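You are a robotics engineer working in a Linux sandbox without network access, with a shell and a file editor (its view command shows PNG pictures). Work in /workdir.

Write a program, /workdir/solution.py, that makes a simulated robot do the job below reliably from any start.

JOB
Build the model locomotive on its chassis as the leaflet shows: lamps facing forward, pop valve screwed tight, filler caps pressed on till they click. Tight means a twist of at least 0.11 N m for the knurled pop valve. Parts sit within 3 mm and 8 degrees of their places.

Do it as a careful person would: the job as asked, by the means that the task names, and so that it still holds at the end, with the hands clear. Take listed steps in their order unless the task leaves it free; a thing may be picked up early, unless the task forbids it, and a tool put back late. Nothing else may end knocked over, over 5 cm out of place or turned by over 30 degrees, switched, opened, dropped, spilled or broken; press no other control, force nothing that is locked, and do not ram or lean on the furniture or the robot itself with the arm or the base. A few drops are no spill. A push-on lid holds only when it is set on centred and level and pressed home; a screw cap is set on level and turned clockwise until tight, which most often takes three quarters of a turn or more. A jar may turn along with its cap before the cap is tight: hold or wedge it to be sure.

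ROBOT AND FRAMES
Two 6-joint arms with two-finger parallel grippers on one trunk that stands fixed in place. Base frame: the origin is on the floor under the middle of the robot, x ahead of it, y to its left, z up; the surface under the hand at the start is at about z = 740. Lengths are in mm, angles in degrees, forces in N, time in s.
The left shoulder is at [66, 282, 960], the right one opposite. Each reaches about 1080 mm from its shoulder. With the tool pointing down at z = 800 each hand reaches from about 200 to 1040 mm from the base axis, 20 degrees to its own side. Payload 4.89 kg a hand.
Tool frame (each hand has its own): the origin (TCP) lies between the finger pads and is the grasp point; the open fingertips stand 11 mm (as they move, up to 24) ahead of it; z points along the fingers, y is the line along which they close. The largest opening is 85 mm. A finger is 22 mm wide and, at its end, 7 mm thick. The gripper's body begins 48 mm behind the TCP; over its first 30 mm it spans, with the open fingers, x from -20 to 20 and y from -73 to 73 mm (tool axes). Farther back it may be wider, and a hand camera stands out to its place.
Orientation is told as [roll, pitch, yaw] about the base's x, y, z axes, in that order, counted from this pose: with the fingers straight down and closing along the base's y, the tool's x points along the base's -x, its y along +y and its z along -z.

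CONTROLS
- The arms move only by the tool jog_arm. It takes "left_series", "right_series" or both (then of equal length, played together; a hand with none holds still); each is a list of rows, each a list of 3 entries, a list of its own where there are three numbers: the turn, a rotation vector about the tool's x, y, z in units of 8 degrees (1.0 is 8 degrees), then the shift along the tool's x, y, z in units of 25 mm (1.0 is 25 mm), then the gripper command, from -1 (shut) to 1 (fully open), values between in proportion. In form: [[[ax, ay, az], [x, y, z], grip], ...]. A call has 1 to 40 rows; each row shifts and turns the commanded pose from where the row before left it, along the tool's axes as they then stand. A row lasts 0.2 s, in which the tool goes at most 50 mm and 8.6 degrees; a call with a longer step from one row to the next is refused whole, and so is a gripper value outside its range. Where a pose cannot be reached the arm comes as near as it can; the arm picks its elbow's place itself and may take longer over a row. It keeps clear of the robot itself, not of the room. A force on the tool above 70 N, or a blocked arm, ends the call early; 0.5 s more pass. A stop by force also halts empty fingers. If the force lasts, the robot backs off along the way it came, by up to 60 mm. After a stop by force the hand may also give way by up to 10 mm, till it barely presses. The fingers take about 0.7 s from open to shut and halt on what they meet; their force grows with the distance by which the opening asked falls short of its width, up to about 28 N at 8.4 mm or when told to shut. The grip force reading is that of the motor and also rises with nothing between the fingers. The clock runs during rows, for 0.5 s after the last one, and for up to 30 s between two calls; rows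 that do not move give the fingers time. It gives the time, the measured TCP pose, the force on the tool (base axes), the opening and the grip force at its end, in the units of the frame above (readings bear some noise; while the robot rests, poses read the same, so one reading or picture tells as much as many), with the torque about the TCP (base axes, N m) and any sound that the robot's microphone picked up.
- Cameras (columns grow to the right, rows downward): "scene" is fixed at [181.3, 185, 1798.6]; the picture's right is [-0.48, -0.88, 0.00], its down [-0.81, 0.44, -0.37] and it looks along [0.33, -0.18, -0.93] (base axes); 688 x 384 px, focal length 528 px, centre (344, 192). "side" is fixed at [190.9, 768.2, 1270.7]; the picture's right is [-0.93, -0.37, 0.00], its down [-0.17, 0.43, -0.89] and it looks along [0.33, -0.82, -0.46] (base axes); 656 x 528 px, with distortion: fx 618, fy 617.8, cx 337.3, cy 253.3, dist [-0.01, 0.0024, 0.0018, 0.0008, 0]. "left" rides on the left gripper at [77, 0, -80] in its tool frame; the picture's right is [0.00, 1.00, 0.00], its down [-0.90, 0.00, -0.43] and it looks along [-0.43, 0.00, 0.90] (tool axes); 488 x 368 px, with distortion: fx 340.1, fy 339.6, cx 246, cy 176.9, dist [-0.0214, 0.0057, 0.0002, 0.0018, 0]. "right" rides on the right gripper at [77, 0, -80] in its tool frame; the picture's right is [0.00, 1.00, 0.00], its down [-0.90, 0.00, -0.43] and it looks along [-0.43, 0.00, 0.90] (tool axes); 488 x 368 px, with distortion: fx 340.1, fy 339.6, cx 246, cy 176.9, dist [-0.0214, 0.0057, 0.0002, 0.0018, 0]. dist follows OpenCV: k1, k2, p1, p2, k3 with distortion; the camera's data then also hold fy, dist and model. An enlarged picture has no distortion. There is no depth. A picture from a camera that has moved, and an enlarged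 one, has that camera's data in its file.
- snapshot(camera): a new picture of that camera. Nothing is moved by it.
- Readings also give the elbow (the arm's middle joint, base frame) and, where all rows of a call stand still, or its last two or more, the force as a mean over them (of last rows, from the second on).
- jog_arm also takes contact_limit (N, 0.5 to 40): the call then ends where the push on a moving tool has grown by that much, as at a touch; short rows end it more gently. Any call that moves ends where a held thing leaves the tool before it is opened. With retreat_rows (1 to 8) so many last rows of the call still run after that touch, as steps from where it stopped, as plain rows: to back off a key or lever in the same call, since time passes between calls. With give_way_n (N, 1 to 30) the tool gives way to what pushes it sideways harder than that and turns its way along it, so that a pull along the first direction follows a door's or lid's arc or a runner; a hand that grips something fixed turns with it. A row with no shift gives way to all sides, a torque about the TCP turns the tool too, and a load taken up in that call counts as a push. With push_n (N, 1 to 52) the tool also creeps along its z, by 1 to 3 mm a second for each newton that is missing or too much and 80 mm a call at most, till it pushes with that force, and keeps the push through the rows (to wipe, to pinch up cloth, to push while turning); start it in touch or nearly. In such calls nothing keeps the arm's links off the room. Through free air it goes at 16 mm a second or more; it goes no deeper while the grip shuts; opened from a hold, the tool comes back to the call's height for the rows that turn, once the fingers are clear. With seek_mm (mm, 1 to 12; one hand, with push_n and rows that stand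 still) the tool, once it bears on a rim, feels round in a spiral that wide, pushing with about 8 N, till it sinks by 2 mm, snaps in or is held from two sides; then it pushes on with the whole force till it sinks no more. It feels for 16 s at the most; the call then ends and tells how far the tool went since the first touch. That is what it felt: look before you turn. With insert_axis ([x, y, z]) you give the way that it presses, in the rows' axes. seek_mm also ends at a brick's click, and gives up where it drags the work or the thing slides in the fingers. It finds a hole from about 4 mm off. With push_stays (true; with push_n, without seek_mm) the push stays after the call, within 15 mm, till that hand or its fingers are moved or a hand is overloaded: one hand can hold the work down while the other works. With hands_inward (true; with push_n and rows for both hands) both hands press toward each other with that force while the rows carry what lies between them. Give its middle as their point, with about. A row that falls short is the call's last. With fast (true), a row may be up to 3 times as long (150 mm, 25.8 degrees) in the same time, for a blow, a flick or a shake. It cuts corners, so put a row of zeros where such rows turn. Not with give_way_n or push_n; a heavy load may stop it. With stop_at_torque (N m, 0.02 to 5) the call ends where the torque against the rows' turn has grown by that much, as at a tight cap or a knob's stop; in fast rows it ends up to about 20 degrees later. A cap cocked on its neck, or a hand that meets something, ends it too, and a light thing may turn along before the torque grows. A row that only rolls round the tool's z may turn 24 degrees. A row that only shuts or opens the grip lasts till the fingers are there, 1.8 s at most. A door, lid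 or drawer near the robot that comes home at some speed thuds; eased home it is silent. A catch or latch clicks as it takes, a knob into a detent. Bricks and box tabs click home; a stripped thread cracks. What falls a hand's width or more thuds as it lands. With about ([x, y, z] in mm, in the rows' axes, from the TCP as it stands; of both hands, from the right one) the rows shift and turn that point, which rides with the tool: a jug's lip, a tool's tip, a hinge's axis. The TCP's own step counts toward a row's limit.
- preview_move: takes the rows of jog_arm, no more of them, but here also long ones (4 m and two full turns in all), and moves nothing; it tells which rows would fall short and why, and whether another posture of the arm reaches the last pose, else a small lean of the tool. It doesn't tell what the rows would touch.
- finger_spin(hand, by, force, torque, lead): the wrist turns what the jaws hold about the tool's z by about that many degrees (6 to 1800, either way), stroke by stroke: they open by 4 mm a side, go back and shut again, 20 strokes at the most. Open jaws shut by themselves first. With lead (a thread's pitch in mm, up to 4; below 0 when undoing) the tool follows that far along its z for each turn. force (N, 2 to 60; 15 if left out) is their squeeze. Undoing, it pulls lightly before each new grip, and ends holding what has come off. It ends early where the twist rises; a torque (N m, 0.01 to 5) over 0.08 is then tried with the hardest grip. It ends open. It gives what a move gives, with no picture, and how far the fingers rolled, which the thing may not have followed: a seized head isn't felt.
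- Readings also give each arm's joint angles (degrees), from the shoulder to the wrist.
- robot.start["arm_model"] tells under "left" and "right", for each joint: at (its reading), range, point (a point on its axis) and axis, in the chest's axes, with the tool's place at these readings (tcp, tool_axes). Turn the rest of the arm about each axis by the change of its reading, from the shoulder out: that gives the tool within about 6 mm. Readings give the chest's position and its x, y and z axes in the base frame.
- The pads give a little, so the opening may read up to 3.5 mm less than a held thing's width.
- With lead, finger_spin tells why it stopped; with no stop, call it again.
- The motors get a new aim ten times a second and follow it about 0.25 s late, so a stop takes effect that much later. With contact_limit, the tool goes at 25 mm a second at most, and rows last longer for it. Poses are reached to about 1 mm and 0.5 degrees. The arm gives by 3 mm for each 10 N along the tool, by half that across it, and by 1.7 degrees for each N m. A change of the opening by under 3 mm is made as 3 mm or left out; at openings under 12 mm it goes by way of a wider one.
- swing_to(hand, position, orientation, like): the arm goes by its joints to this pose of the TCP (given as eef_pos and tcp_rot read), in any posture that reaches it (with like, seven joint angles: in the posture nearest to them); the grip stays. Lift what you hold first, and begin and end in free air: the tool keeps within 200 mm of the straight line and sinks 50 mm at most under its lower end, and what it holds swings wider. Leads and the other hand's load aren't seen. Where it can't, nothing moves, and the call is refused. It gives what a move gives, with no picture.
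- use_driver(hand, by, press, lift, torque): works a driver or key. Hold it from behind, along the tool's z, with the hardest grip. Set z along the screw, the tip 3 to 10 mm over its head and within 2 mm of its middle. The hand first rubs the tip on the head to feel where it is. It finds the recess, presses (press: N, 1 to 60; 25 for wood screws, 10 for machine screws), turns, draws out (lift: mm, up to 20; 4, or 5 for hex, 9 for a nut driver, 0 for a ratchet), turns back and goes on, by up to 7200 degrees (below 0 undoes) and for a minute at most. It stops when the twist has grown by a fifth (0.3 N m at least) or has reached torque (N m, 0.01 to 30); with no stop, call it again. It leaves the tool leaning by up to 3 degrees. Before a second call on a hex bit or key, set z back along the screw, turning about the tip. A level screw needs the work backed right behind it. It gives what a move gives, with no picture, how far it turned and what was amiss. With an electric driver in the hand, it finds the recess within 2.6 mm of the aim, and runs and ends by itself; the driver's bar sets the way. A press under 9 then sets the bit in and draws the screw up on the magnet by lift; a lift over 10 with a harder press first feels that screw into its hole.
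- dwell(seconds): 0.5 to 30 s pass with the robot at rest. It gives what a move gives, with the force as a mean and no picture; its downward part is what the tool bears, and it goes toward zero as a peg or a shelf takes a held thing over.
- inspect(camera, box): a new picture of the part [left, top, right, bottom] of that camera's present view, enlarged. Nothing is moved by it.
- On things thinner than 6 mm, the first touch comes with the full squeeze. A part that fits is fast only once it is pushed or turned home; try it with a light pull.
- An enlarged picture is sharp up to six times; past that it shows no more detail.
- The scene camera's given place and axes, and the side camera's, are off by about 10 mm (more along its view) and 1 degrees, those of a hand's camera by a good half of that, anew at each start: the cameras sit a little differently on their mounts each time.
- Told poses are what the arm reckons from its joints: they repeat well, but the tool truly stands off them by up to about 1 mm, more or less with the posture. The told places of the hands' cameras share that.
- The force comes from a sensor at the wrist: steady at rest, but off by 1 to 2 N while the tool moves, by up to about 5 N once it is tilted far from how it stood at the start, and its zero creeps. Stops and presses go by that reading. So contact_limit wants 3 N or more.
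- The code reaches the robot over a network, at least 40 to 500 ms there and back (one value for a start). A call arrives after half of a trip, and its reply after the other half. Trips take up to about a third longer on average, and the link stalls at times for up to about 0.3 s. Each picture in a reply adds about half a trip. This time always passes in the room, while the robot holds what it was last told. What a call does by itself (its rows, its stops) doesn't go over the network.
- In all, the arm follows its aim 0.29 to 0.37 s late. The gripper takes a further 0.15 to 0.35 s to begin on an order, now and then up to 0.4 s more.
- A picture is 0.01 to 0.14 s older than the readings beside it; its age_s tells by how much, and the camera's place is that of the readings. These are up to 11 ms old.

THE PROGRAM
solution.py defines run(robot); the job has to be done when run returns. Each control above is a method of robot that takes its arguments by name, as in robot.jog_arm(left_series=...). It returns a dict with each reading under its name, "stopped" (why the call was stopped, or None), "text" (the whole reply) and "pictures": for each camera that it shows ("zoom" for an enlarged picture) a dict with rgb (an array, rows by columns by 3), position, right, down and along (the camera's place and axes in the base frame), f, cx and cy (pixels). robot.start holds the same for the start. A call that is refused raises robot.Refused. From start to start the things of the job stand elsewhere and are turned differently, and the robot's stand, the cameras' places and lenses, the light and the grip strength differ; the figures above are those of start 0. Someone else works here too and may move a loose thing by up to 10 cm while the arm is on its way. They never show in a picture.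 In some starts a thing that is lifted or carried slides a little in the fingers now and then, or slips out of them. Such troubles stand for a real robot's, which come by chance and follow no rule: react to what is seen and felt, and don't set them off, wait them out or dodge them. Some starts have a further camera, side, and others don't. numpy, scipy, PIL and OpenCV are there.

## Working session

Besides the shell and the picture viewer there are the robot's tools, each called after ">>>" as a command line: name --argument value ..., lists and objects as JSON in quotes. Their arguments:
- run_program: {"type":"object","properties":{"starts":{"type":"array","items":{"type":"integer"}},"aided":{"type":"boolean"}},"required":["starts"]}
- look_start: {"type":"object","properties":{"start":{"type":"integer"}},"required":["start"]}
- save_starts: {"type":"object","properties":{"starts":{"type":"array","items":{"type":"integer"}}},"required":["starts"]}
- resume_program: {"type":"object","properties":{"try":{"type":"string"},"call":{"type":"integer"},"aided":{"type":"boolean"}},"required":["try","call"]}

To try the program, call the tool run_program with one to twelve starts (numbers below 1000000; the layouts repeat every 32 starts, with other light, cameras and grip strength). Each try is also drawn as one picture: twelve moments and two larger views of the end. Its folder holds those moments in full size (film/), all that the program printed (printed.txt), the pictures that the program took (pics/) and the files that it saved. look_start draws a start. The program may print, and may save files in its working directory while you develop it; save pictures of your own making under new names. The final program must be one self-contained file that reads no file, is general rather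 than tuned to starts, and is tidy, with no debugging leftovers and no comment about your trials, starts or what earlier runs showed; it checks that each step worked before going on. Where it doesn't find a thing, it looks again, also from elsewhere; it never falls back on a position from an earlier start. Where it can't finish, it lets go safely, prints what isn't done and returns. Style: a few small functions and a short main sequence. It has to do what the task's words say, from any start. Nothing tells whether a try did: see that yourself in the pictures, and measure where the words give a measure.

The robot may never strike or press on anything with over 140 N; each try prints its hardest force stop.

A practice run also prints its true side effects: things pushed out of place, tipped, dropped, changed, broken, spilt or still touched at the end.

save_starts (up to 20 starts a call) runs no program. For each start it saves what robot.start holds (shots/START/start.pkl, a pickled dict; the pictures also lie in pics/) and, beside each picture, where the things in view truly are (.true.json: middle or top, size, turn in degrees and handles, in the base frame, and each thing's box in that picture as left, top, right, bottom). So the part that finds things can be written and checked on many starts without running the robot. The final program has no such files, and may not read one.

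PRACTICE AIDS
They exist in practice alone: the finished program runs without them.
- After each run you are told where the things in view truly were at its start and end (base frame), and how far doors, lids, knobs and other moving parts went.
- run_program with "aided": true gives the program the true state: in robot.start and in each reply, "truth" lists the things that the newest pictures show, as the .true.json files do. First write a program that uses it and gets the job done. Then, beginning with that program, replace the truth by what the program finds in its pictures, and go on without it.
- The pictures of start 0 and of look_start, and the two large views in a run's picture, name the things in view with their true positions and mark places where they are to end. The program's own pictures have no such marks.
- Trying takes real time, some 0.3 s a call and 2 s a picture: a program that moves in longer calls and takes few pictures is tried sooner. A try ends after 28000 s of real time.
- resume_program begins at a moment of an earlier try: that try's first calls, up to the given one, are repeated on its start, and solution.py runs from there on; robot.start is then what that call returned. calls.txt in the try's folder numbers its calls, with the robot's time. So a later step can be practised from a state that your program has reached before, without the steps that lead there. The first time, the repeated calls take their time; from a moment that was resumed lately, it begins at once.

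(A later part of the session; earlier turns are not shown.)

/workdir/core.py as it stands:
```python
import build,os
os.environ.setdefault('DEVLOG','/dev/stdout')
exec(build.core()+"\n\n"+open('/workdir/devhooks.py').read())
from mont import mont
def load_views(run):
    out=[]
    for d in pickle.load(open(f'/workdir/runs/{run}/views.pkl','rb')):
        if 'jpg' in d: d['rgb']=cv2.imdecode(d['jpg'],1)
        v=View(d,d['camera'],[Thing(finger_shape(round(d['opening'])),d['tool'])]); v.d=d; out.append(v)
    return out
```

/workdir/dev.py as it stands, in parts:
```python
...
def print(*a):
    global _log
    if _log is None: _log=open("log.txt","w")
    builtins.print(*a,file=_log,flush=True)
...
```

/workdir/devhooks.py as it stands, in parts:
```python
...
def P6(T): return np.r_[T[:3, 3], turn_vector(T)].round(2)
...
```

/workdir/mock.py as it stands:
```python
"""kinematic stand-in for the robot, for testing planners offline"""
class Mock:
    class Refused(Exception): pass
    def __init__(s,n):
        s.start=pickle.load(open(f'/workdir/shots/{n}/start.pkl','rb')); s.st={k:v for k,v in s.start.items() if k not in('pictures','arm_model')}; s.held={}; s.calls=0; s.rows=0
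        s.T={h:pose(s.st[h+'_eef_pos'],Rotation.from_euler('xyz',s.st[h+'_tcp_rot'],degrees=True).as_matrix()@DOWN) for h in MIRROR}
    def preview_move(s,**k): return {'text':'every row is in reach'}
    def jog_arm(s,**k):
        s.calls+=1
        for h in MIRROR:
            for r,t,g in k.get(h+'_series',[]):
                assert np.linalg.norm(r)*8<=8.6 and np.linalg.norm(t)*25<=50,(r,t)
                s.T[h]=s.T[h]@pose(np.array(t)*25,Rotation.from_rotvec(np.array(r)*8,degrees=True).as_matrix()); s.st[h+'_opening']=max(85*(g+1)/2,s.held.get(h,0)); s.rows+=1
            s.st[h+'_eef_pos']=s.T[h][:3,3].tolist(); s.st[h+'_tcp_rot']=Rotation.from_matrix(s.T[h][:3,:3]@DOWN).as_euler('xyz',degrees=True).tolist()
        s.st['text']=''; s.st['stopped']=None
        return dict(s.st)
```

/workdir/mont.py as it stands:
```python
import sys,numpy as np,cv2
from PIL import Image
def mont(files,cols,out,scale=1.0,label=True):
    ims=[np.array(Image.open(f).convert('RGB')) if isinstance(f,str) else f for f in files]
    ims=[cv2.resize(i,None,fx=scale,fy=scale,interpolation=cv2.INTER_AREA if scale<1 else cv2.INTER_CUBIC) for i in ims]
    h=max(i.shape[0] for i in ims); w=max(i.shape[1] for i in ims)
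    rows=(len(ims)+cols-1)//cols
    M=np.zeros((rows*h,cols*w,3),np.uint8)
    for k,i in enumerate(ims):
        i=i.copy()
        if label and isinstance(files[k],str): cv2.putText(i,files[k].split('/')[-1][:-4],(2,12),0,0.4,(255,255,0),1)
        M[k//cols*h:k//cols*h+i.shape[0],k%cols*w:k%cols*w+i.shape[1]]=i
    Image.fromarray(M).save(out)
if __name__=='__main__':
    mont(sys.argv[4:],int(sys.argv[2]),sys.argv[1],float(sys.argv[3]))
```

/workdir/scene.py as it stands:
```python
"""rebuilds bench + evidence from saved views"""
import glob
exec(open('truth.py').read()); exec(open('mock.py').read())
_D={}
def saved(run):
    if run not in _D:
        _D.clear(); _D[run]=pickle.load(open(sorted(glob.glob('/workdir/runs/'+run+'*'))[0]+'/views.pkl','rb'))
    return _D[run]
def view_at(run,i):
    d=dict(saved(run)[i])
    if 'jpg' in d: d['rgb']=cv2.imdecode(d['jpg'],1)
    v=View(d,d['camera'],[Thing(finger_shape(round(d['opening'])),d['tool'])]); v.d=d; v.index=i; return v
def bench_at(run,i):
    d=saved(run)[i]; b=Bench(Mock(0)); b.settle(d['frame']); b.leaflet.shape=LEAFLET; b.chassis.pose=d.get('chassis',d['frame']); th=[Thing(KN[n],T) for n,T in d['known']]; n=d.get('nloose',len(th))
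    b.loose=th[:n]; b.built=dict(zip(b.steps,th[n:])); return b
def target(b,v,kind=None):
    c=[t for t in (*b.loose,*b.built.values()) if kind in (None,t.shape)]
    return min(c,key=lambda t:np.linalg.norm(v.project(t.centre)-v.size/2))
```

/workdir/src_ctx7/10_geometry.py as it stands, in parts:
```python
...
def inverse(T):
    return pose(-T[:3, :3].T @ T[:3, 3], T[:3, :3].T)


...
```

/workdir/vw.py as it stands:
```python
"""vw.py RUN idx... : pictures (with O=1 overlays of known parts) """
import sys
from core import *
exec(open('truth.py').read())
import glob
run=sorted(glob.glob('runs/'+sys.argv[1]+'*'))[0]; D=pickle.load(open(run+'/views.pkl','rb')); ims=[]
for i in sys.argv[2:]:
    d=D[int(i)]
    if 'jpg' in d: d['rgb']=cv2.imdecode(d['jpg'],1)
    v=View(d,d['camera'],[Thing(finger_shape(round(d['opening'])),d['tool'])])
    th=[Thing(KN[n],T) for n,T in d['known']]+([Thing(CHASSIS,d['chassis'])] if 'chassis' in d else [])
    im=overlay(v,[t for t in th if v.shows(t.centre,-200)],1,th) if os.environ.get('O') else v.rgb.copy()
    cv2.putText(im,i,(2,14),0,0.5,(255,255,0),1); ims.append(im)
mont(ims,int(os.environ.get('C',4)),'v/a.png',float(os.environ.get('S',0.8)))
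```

View /workdir/v/a.png

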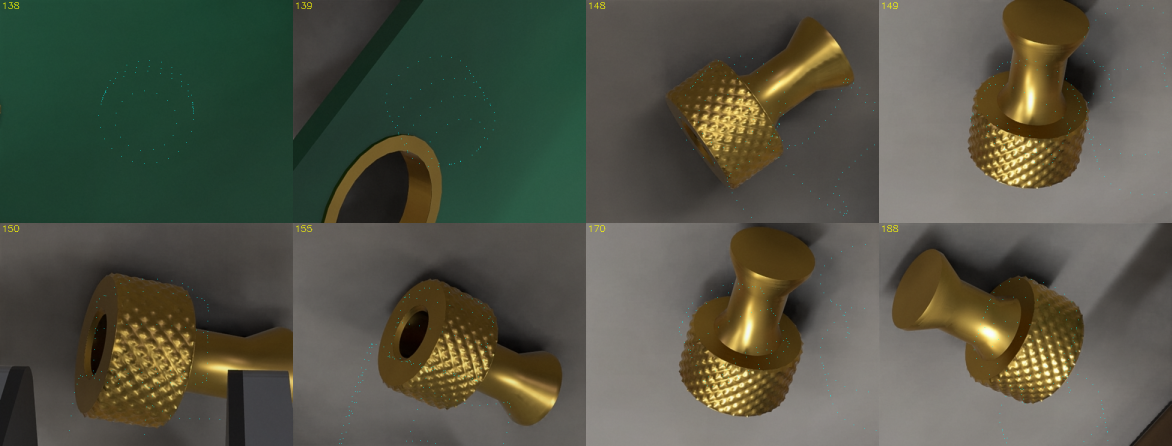

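```bash
cd /workdir; W=170 ./L 024_start35 | awk '/TESTDROP side/{f=1} /===== filler cap/{f=0} f' | grep -v survey | grep -vE "chassis anew|=====" | head -50 | cut -c1-150; echo; W=170 ./L 024_start41 | awk '/===== coal/{f=1} f' | grep -v survey | grep -vE "chassis anew|=====" | head -40 | cut -c1-150
```

```text
591#175 TESTDROP side tank 16 of 42 [-119. -82. 40.]
592#178 SETBACK the side tank has left the fingers 
628#205 examined side tank left 70 0.87 0.88 0.0 [0.2 -0.2 0.4 -0.5 1.5 179.6]
637#205 setting down side tank 6.29 [1. 0. 0. 47.8] 4.42
637#205 plan right cost 4.42 w 23.6 grip [3.25 0. -12.9 ] leans [(44.0), (60.0)]
649#213 last look 71 0.82 162 [-0.04 -0.03 0.12] [-0.07 0.28 0.01]
651#216 gripped side tank opening 24.0 of 23.6 miss [-0.34 -0.03 0.37 -0. 0.2 -0.05] F [0.9 -0.1 1.2]
653#218 weight side tank 1.68 [1.1 0.4 -0.8]
659#222 in hand 72 0.76 0.76 [0.24 0. 0.12] [0.19 -0.16 -0. ]
679#235 examined side tank left 74 0.64 0.39 0.0 [-109.1 -5.9 -117.4 92.6 11.9 -152.7]
685#238 examined side tank left 75 0.54 0.24 0.0 [2.8 0. -2.1 6.9 -11.8 177.8]
689#238 setting down side tank 5.4 [1. 0. 0. 47.8] 3.2
689#238 plan left cost 3.2 w 23.6 grip [32.57 0. -2.9 ] leans [(22.0), (45.0)]
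694#243 last look 76 0.55 143 [0.02 -0.09 1.18] [-0.91 -0.39 0.07]
696#246 gripped side tank opening 24.0 of 23.6 miss [0.69 -0.15 -0.18 -0.07 0.04 -0.34] F [-0.8 0.1 -0.7]
698#248 weight side tank 1.68 [-1.1 0. -2.3]
708#252 in hand 77 0.41 0.41 [0.62 -0.04 0.65] [-0.27 -0.76 -0.45]
723#263 examined side tank left 79 0.79 0.82 0.0 [-98.2 -70.2 -5.6 4.8 -2.6 -83.3]
731#266 examined side tank left 80 0.36 0.73 0.0 [-0. 0.4 -0.1 0. 0.2 -0.2]
770#284 examined side tank left 90 0.78 0.85 1.0 [-0.6 -0.2 0.4 -0.4 0.1 0.3]
818#284 setting down side tank 5.13 [-0.64 0. 0.77 30.73] 5.3
818#284 plan left cost 5.3 w 29.8 grip [43.64 16.91 14.9 ] leans [(40.0), (56.0)]
826#289 last look 91 0.81 135 [-0.13 0.02 -0.16] [0.58 0.23 -0.02]
827#292 gripped side tank opening 30.1 of 29.8 miss [0.3 -0.41 0.18 0.2 0.34 0.04] F [-0.9 1. 1.4]
830#294 weight side tank 1.68 [-1.2 1. -0.1]
834#298 in hand 92 0.85 0.85 [0.13 -0. 0.25] [0.08 -0.07 -0.09]
850#309 examined side tank left 94 0.81 0.9 1.0 [-12.7 8.8 -30. -56.9 7.1 -156.9]
860#312 examined side tank left 95 0.82 0.83 1.0 [-0.1 0.1 0.2 0.4 -0.1 179.9]
863#312 plan left cost 3.93 w 9.0 grip [0. -5.25 54.89] leans [(0.0), (0.0)]
870#318 last look 96 0.95 45 [0.14 0.06 -0.21] [-0.18 -0.26 -0.01]
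872#321 gripped side tank opening 9.0 of 9.0 miss [0.23 1.21 -0.47 0.16 0.33 -0.11] F [1. 0.6 0.7]
875#323 weight side tank 1.68 [0.7 0. -1.1]
877#325 < jog_arm {} {'stopped': 'stopped in row 17 (left hand): the held thing left the tool; the commanded pose is now the measured one', 'stopped i
877#325 SETBACK the side tank has left the fingers 
914#352 examined side tank left 108 0.88 0.68 1.0 [0.2 0.6 -0.4 0.3 0.8 -179.9]
914#352 in place? side tank [-0.29 0.57 -0.55] 0.68
925#358 examined side tank left 110 0.82 0.96 1.0 [-0. 0.3 -0.8 0.5 0.8 -180. ]
926#358 plan right cost 1.74 w 23.6 grip [-1.59 0. 33.04] leans [(5.0), (5.0)]
940#366 last look 111 0.92 198 [0.04 -0.06 0.02] [-0.06 0.27 0.03]
941#369 gripped side tank opening 24.0 of 23.6 miss [0.03 -0.25 0.03 0.26 -0.17 0.28] F [-0.8 0.5 0.2]
943#371 weight side tank 1.68 [0.5 0.9 -1.3]
946#373 < jog_arm {} {'stopped': 'stopped in row 4 (right hand): the held thing left the tool; the commanded pose is now the measured one', 'stopped i
946#373 SETBACK the side tank has left the fingers 
983#402 examined side tank left 123 0.84 0.95 1.0 [0.4 0.4 0. -0.4 -0.3 0. ]
983#402 plan right cost 2.33 w 23.6 grip [1.15 0. 28.05] leans [(5.0), (5.0)]
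996#410 last look 124 0.81 198 [-0. 0.01 0.19] [0.18 0.02 0.01]
998#413 gripped side tank opening 24.0 of 23.6 miss [0.22 -0.31 0.05 0.12 0.37 0.1 ] F [0.7 0.4 0.5]
999#415 weight side tank 1.68 [0.2 0.3 -1.6]
1004#419 in hand 125 0.72 0.72 [-0.04 -0.07 0.02] [-0.2 0.15 -0.17]
1004#420 chassis 126 0.74 29 [0.24 0.06 0. ] [-0.1 -0. -0. 0. -0. 0.02]

1536#904 examined coal bunker left 236 0.16 0.81 0.0 [41.1 14.7 17.1 118.9 19.5 -114.8]
1638#966 leaflet [4. 121. -79. -32.6 0. 0. ]
1675#974 examined coal bunker left 278 0.71 0.83 0.0 [0.1 -0. 0.3 -0. 0.3 -0. ]
1676#974 plan left cost 5.09 w 5.0 grip [14.94 0. 114.44] leans [(74.0), (15.0)]
1681#979 last look 279 0.7 250 [-0.03 0.02 -0.03] [-0.16 -0.27 0.05]
1683#982 gripped coal bunker opening 4.8 of 5.0 miss [0.49 -0.19 0.08 -0.44 -0.09 0.02] F [0.6 -1.7 0.6]
1697#992 examined coal bunker left 281 0.63 0.4 0.0 [-0.8 1. 0.3 0.2 -0.1 0.1]
1697#992 plan left cost 1.31 w 7.6 grip [7.2 0.05 87.16] leans [(10.0), (10.0)]
1701#997 last look 282 0.81 149 [-0.08 -0.05 -0.16] [-0.04 0.07 -0. ]
1702#999 SETBACK the fingers met something on their way to the coal bunker 
1715#1014 examined coal bunker left 286 0.79 0.35 0.0 [-1. -0.1 0.7 -0.4 -0.5 0.1]
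1715#1014 plan left cost 1.55 w 7.6 grip [7.2 -3.86 101.32] leans [(15.0), (15.0)]
1719#1019 last look 287 0.78 178 [-0.04 -0.06 0.17] [0.23 0.27 -0.01]
1721#1022 gripped coal bunker opening 8.0 of 7.6 miss [0.41 -0.05 -0.04 0.15 -0.06 -0.18] F [-1.2 -0.7 0.2]
1725#1024 weight coal bunker 2.34 [-1.3 0.2 -2.5]
1727#1026 TESTDROP coal bunker 5 of 11 [-202. -31. 60.]
1729#1029 SETBACK the coal bunker has left the fingers 
1769#1056 examined coal bunker left 299 0.51 0.69 0.0 [-3.6 -0.1 0.3 -0.1 2.7 0.1]
1773#1056 setting down coal bunker 3.48 [0. 0. 1. 0.] 6.18
1775#1056 setting down coal bunker 4.08 [0. 0. 1. 3.] 6.18
1777#1056 setting down coal bunker 4.68 [0. 0. 1. 6.] 6.18
1777#1056 plan left cost 5.18 w 7.6 grip [7.2 32.49 97.18] leans [(65.0), (30.0)]
1781#1061 last look 300 0.62 167 [-0.07 -0.07 -0.01] [-0.18 -0.25 -0.04]
1783#1064 gripped coal bunker opening 8.0 of 7.6 miss [0.28 0.03 0.28 0.18 0.38 -0.03] F [-1.8 0.2 0.4]
1785#1066 weight coal bunker 2.34 [-2.3 0. -1.5]
1794#1071 in hand 301 0.44 0.45 [0.15 0.01 0.34] [0.13 -0.3 -0.1 ]
1795#1072 chassis 302 0.78 109 [0.11 0.07 0. ] [0.42 0.35 0. 0. -0. 0.03]
1798#1074 touch [-0.67 -0.86 8.16 -0.18 0.14 0.03] F [0.2 -0.2 2.2] op 8.0
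1801#1075 push [-0.47 -0.66 8.16 -0.18 0.14 0.03] F [-0.1 -0.5 6.4]
1820#1076 < jog_arm {'push_n': 12, 'insert_axis': [0.49, -0.00, 0.86], 'seek_mm': 4} {'the left tool went since the first touch': [-0.5, -0.1, -1.6]} 
1820#1076 seek [-0.19 -0.18 6.15 0.32 -0.03 -0.17] F [1.9 -1.1 5.9]
1824#1081 in hand 303 0.39 0.41 [-0.8 -0.01 -1.4 ] [-0.04 -0.56 -0.15]
1825#1082 chassis 304 0.8 113 [-0.19 0.07 0. ] [0.35 0.17 0. 0. -0. 0.04]
1827#1084 touch [0.79 0.54 7.78 0.04 0.03 0.13] F [0.3 -0.9 1.3] op 8.0
1829#1085 push [0.71 0.37 7.84 -0.06 0.12 0.08] F [0.2 -0.6 5.5]
1847#1086 < jog_arm {'push_n': 12, 'insert_axis': [0.48, -0.00, 0.87], 'seek_mm': 4} {'the left tool went since the first touch': [-0.3, -0.1, -1.8]} 
1847#1086 seek [1.1 0.58 5.92 0.14 0.03 0.33] F [2.2 -0.6 6.7]
1848#1087 SETBACK the coal bunker would not go on 
1869#1093 in hand 305 0.3 0.37 [-0.83 -0.01 -1.48] [-0.05 0.2 -0.04]
1887#1112 examined coal bunker left 309 0.2 -0.96 0.0 [-1.2 -2. 5.5 -11.2 7. 14.6]
```

```bash
cd /workdir; export OMP_NUM_THREADS=1 OPENBLAS_NUM_THREADS=1 DEVLOG=/tmp/x.log; O=1 S=0.65 C=4 python3 vw.py 024_start41 298 299 300 301 302 305 308 309; cp v/a.png v/b.png;  O=1 S=0.65 C=4 python3 vw.py 024_start35 69 70 71 72 73 74 75 77
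```

```text
(no output)
```

View /workdir/v/b.png

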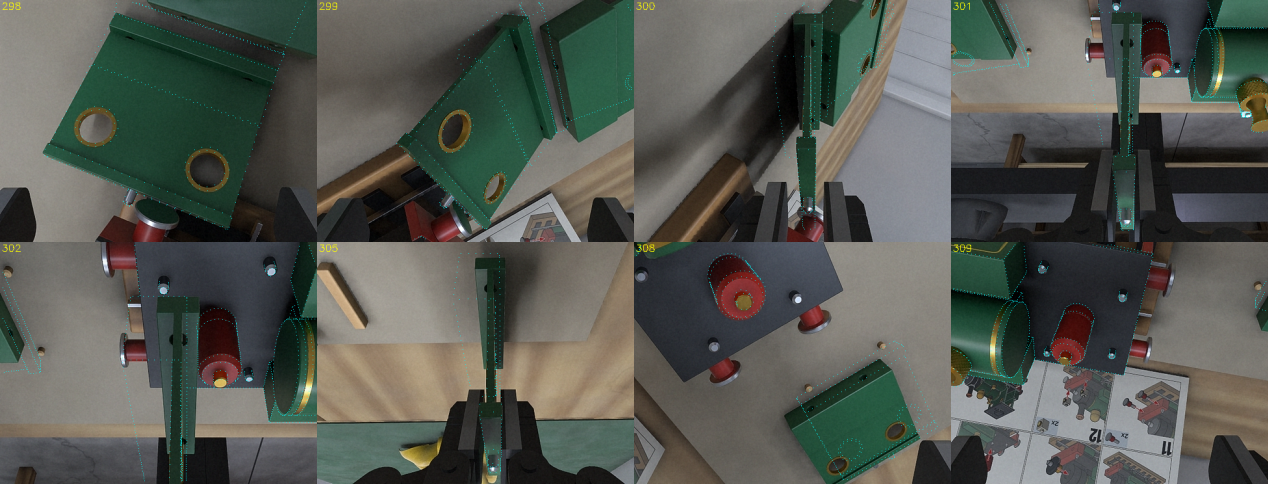

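View /workdir/v/a.png

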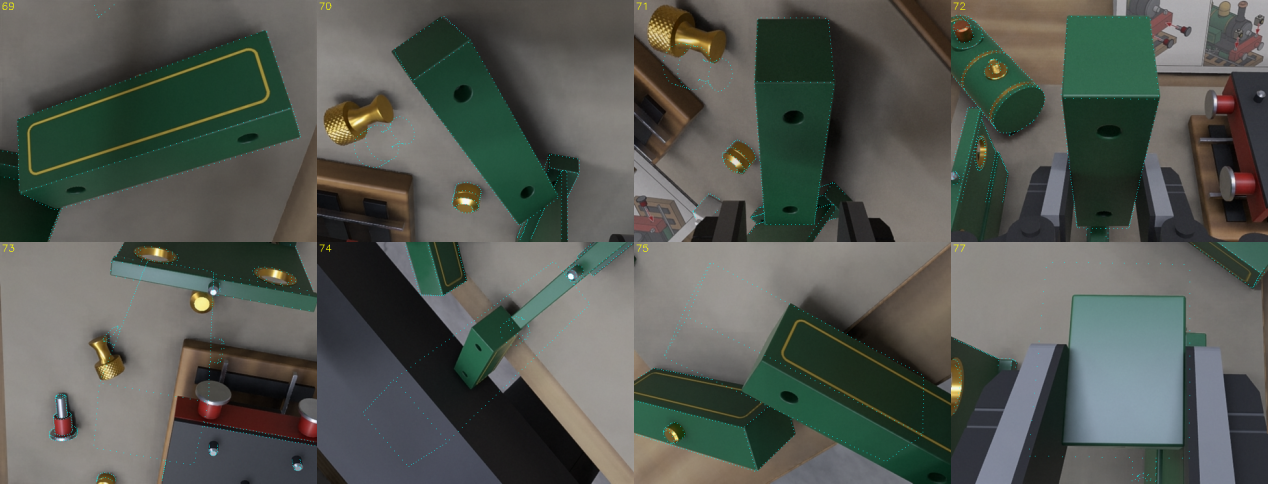

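```bash
cd /workdir; export OMP_NUM_THREADS=1 OPENBLAS_NUM_THREADS=1 DEVLOG=/tmp/x.log; sed -n 218,232p runs/024_start35/calls.txt | cut -c1-200; cat L; grep -n "#22[2-9]\]" runs/024_start35/log.txt | cut -c1-300; cat > t43.py <<'E'
from core import *
exec(open('scene.py').read())
for i in (71,72,73,74,75,76,77,78,79):
    d=saved('024_start35')[i]; F=inverse(d['frame'])
    print(i,d['call'],d['side'],[P6(F@T).round() for n,T in d['known'] if n=='side tank'],P6(F@d['tool']).round()[:3])
E
python3 t43.py
```

```text
218 433.9 s dwell
219 434.4 s preview_move
220 441.7 s jog_arm
221 443.0 s jog_arm
222 443.1 s inspect
223 444.8 s jog_arm
224 445.9 s jog_arm
225 447.7 s jog_arm
226 449.6 s jog_arm
227 450.9 s preview_move
228 459.6 s jog_arm
229 462.1 s jog_arm
230 462.9 s preview_move
231 470.0 s jog_arm
232 470.1 s inspect
#!/bin/bash
# L [run-prefix] : prints the log of the (last) run
d=$(ls -d /workdir/runs/$1 2>/dev/null || ls -d /workdir/runs/$1* | tail -1); sed "s/np.float64//g; s/  */ /g; s/\([0-9]\.[0-9][0-9]\)[0-9]*/\1/g; s/^\[ *\([0-9]*\) [0-9]* #\([0-9]*\)\]/\1#\2/; s/\[ /[/g" $d/log.txt | grep -v "changed by as much" | grep -v "{.stops so far" | cut -c1-${W:-240}
75:[ 659  443 #222]   in hand 72 0.76 0.76 [0.24 0.   0.12] [ 0.19 -0.16 -0.  ]
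76:[ 660  445 #223]    < jog_arm {'contact_limit': 5} {'stopped': "stopped in row 5 (right hand): the force on the tool changed by as much as was asked; the commanded pose now lies on the row's line, as far along as the tool got", 'stopped in row 5 (right hand)': "the force on the tool changed by as
77:[ 661  446 #224]    < jog_arm {'contact_limit': 3} {'stopped': "stopped in row 3 (right hand): the force on the tool changed by as much as was asked; the commanded pose now lies on the row's line, as far along as the tool got", 'stopped in row 3 (right hand)': "the force on the tool changed by as
78:[ 664  450 #226] ===== side tank
71 213 right [array([-320., -174.,  -71.,   -1.,    0.,  -37.]), array([-187., -130.,  -40., -130.,   72.,  -22.])] [-197. -165.    1.]
72 222 right [array([-320., -174.,  -71.,   -1.,    0.,  -37.]), array([-220.,  -78.,   83.,  -69.,  -69.,  -69.])] [-220.  -90.   86.]
73 232 left [array([-320., -174.,  -71.,   -1.,    0.,  -37.]), array([-220.,  -78.,   73.,  -70.,  -69.,  -69.])] [-225.  -62.  160.]
74 235 left [array([-320., -174.,  -71.,   -1.,    0.,  -37.]), array([-220.,  -78.,   73.,  -70.,  -69.,  -69.])] [-196.  -24.  150.]
75 238 left [array([-320., -174.,  -71.,   -1.,    0.,  -37.]), array([-226., -196.,  -36., -119.,  110.,   34.])] [-158. -212.   55.]
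76 243 left [array([-320., -174.,  -71.,   -1.,    0.,  -37.]), array([-226., -199.,  -35., -110., -120.,  -25.])] [-232. -153.   24.]
77 252 left [array([-320., -174.,  -71.,   -1.,    0.,  -37.]), array([-299.,  -57.,   84.,   69.,  -70.,   69.])] [-300.  -54.  117.]
78 260 left [array([-320., -174.,  -71.,   -1.,    0.,  -37.]), array([-299.,  -58.,   44.,   70.,  -70.,   69.])] [-282.  -52.  127.]
79 263 left [array([-320., -174.,  -71.,   -1.,    0.,  -37.]), array([-299.,  -58.,   44.,   70.,  -70.,   69.])] [-297. -107.  126.]
```

```bash
cd /workdir; for d in runs/01[4-9]* runs/02[0-3]*; do r=$(basename $d); [ -f $d/log.txt ] && ./L $r 2>/dev/null | awk -v r=$r '/=====/{prev=p1} /no longer where/{print r, $0} /examined/{split($0,a,"[][]"); split(a[2],v," "); d=sqrt(v[1]^2+v[2]^2+v[3]^2); n=split(a[1],w," "); if ((d>25 || w[n-2]<0.3) && fresh) print r, substr($0,1,100)} /SETBACK|setting down|as it lies|plan /{fresh=0} /in place/{fresh=1} /leaflet/{fresh=1}'; done | cut -c1-130
```

```text
016_start0 196#135 SETBACK the side tank is no longer where it was
018_start3 1692#845 examined buffer right 198 0.67 0.88 0.0 [-50.1 -45.5 -28.2 15.6 -9.1 -69.3]
018_start3 1698#848 examined buffer right 199 0.27 -0.16 0.0 [-3.7 10.3 0.7 1.3 1.4 -8.1]
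018_start4 1285#712 examined lamp left 168 0.17 1.0 0.0 [-25.4 12.9 19.1 35.8 139.4 97.2]
018_start4 1452#816 examined lamp left 217 0.35 0.97 0.0 [9.4 -27.3 4.9 58.5 75.8 -49.7]
018_start4 1460#819 examined lamp left 218 0.2 1.0 0.0 [15. -26.5 8. 87.9 39.9 -23. ]
018_start4 1545#889 examined lamp left 260 0.3 0.82 0.0 [4.6 -12.3 25.4 -89.2 -9.7 10.6]
018_start4 1551#892 examined lamp left 261 0.19 0.98 0.0 [-2.1 2.4 31.3 3. 0.9 61.1]
018_start4 1582#910 examined lamp left 271 0.11 0.89 0.0 [-13.1 -2.7 -6.3 59.8 139.2 -53.9]
018_start4 1671#980 examined lamp left 313 0.28 0.68 0.0 [1. 0.8 -10.4 -2.9 -0.2 -10.9]
018_start4 1676#983 examined lamp left 314 0.39 0.59 0.0 [-10.2 3.1 -32.4 41.7 78.7 3.8]
018_start4 1703#1001 examined lamp left 324 0.25 0.7 0.0 [0.1 1.8 28. 6.4 0.5 -4.3]
019_start5 568#170 SETBACK the filler cap is no longer where it was 
019_start5 1533#816 SETBACK the cab front is no longer where it was 
019_start6 996#398 examined smokebox right 133 0.72 0.76 0.0 [2.8 -66.1 -2.6 1.8 1.6 -18.7]
019_start6 1413#681 SETBACK the coal bunker is no longer where it was 
019_start6 2252#1464 examined lamp left 410 0.25 -0.98 0.0 [5.4 -7.1 -5.1 -14.3 -7. 95.8]
019_start6 2552#1741 examined lamp right 490 0.21 -0.95 0.0 [-27.8 6.5 -5.2 -21.4 6.5 -177.2]
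019_start6 2661#1860 SETBACK the lamp is no longer where it was 
022_start15 870#292 examined smokebox right 84 0.18 -0.89 -0.04 [-8.8 -43.5 72. -172.7 -38.8 -14. ]
023_start38 1142#817 examined buffer right 234 0.34 0.14 0.0 [12.1 -29.2 -47.4 -106.4 15.3 28.4]
023_start38 1148#821 examined buffer right 235 0.3 0.31 0.0 [11.6 -26.6 -48.7 -93.7 -42.4 -17.4]
023_start38 1166#842 examined buffer right 246 0.3 -0.07 0.0 [-4.6 56. 9.1 112.2 -0.3 65.5]
023_start38 1241#910 examined buffer left 288 0.52 -0.0 0.0 [35. 7.2 -14.2 66.9 61.3 76.6]
023_start38 1245#913 examined buffer left 289 0.6 0.1 0.0 [-29.6 -22.8 57.7 -6. 115.8 -129.7]
023_start38 1248#916 examined buffer left 290 0.47 0.17 0.0 [-84.8 65.1 -31.1 49. -65.2 -32.6]
023_start38 1270#937 examined buffer left 301 0.28 0.28 0.0 [-2.2 2.6 27.9 -23.3 22.1 157.8]
023_start38 1276#941 examined buffer left 302 0.73 0.95 0.0 [50.4 45.9 64.9 -71.1 21.8 -124.6]
023_start38 1279#944 examined buffer left 303 0.43 0.28 0.0 [-33.4 4.6 13.1 11.2 -162.5 40.6]
023_start38 1301#962 examined buffer left 313 0.55 0.97 0.0 [44.7 14.5 29.8 -92.9 -39.7 -66.9]
023_start38 1306#965 examined buffer left 314 0.23 0.14 0.0 [4.5 -5.9 4.4 2.3 -14. -9. ]
023_start38 1743#1425 examined buffer left 558 0.69 0.33 0.0 [31.4 37.1 -17.2 -28.8 -22.5 -81.8]
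023_start38 1746#1428 examined buffer left 559 0.27 0.07 0.0 [29.6 6.1 -22.6 -101.7 -72.5 -46.6]
023_start38 1861#1553 examined buffer left 635 0.41 0.54 0.0 [-29. 20.4 1.3 -8.8 -46.9 159.5]
023_start38 1865#1556 examined buffer left 636 0.37 0.45 0.0 [-31.6 10.3 2.7 -13.5 -18.9 -72.2]
023_start38 1973#1645 examined buffer right 689 0.26 0.3 0.0 [28.4 -15.3 24.8 -10.4 69.9 -111.3]
023_start38 1979#1648 examined buffer right 690 0.15 0.08 0.0 [20.6 -6.6 -29.5 79.4 -149.5 18.9]
023_start38 2507#2079 examined buffer right 960 0.04 0.33 0.0 [-12.9 -22.3 -32.5 18.9 -71.3 132.5]
023_start38 2708#2247 examined buffer left 1066 0.48 0.86 0.0 [-187.2 172.5 -75.3 -103.1 -15.6 -27.9]
023_start38 2833#2374 examined buffer left 1143 0.47 -0.04 0.0 [38.2 -35.2 43.7 118.6 -6.4 44.5]
023_start38 2837#2377 examined buffer left 1144 0.41 0.52 0.0 [-80.7 109.6 -129. 48.5 13.7 10.1]
023_start38 2857#2397 examined buffer right 1154 0.41 0.01 0.0 [-26.2 -68.1 4. 50. -11. 20.2]
023_start38 2862#2400 examined buffer right 1155 0.59 0.3 0.0 [-26.6 -70.9 -1.1 68.8 -14.2 47.6]
023_start38 2865#2403 examined buffer right 1156 0.25 0.18 0.0 [46.5 -36.4 -15.3 -93. -92.4 15.4]
023_start38 3243#2678 examined buffer left 1303 0.4 0.42 0.0 [-5.5 -38.4 36. 59.1 -68.7 56. ]
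023_start38 3247#2681 examined buffer left 1304 0.35 0.24 0.0 [-10.2 -30.4 52.3 17.2 -28. 36. ]
023_start38 3465#2883 examined buffer right 1417 0.38 0.12 0.0 [88.8 -29. -52.8 86.8 61.4 87.5]
023_start38 3550#2958 examined buffer left 1461 0.5 0.65 0.0 [89.1 13.2 36. -28. 93. -56.6]
023_start38 3553#2961 examined buffer left 1462 0.49 0.73 0.0 [-20.9 -24.5 24.6 46. -54.5 149.2]
023_start38 3557#2964 examined buffer left 1463 0.41 0.55 0.0 [-27.4 55.4 -19. -167.4 13.5 -42. ]
023_start38 3578#2982 examined buffer left 1473 0.05 -0.71 0.0 [2. 2.4 3.2 4.8 -11.5 0.7]
023_start38 3830#3208 examined buffer right 1613 0.2 -0.49 0.0 [12.7 3.7 -8.7 -46.7 -32.6 -153.4]
023_start38 3979#3326 examined buffer right 1687 0.31 0.67 0.0 [18.6 18. -32.9 -45.1 -16.5 -64.7]
023_start38 3984#3329 examined buffer right 1688 0.24 0.52 0.0 [16.4 17.8 -30.4 -131.4 28.2 16.9]
023_start38 3999#3347 examined buffer right 1698 0.1 0.23 0.0 [33.9 -22.5 3.7 -60.5 56.1 74.2]
023_start38 4067#3416 examined buffer left 1740 0.22 -0.94 0.0 [1.3 12.8 1.5 19.7 -46.2 -103. ]
023_start38 4207#3540 examined buffer left 1816 0.42 0.67 0.0 [21.5 38.7 46.2 -7.5 29.9 -6. ]
023_start38 4210#3543 examined buffer left 1817 0.26 0.67 0.0 [14.4 40.1 43.8 21.6 39.1 28.8]
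023_start38 4223#3561 examined buffer left 1827 0.18 -0.03 0.0 [-15.6 8.6 -15.3 16. -32.2 21.9]
023_start38 4242#3579 examined buffer left 1837 0.57 0.23 0.0 [89.8 67.5 -173.7 -69.2 -53.7 -60.9]
023_start38 4245#3582 examined buffer left 1838 0.58 0.46 0.0 [97.8 -118.2 -62.9 103. -11.9 -10.4]
023_start38 4253#3588 examined buffer left 1840 0.49 0.43 0.0 [7.2 161.5 -31.8 -25.7 -8.2 -64.4]
023_start38 4270#3606 examined buffer left 1850 0.45 0.52 0.0 [-36. -4.2 4.7 -26.1 -11.9 152.3]
023_start38 4273#3609 examined buffer left 1851 0.28 0.55 0.0 [-145.4 -129. -73.8 -84.7 -62.2 -113.8]
023_start38 4290#3627 examined buffer left 1861 0.28 -0.09 0.0 [5.4 38.2 11.1 -27.3 59.7 2.1]
023_start38 4293#3630 examined buffer left 1862 0.12 -0.44 0.0 [-2.1 17.6 -1.9 -52.1 16.4 -3.4]
023_start38 4497#3829 examined buffer left 1971 0.34 0.41 0.0 [-34. -6.7 -15.6 -13.4 -178.6 15.9]
023_start38 4502#3832 examined buffer left 1972 0.26 0.54 0.0 [-20.5 6.7 -25.4 -112.8 74.4 65.3]
023_start38 4750#4059 examined buffer left 2113 0.41 0.55 0.0 [74.7 5.2 13.1 -77. -53.5 -91.4]
023_start38 4871#4178 examined buffer left 2187 0.43 0.07 0.0 [-1.8 -21.6 32.9 34. -13.8 -129.8]
023_start38 4874#4181 examined buffer left 2188 0.35 0.27 0.0 [-12. -31.9 45.9 9.8 -22. -63.6]
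023_start38 4887#4199 examined buffer left 2198 0.42 0.33 0.0 [10.3 -19.2 -38.6 43.5 10.8 -76. ]
023_start38 4890#4202 examined buffer left 2199 0.4 0.48 0.0 [9.2 -18.3 -38.9 9.4 -63.6 121.9]
023_start38 4905#4220 examined buffer left 2209 0.39 0.6 0.0 [-2.9 15.5 46. -70.2 23.4 -6.5]
023_start38 4910#4223 examined buffer left 2210 0.35 0.6 0.0 [-17.1 -13.2 50.6 -79.4 18.5 92.9]
023_start38 5354#4625 examined buffer right 2459 0.5 0.32 0.0 [-91.7 130.2 -182. 35.9 37.9 -30.6]
023_start38 5357#4628 examined buffer right 2460 0.28 0.33 0.0 [79.4 -167.3 224.5 -88.3 -92.7 -48. ]
023_start38 5503#4747 examined buffer right 2534 0.45 0.64 0.0 [-136.5 19.7 -117.5 -87.6 -18.4 85.9]
023_start38 5510#4750 examined buffer right 2535 0.38 0.21 0.0 [-13.5 5. -26.9 -4.2 54. 114.4]
023_start45 299#130 examined side tank left 52 0.91 0.9 0.0 [-0.8 0.4 29.3 0.8 179.3 1. ]
023_start45 1215#819 examined coal bunker left 191 0.16 0.82 0.0 [-11.6 -6.3 11.7 -15.6 -91.4 -12.5]
```

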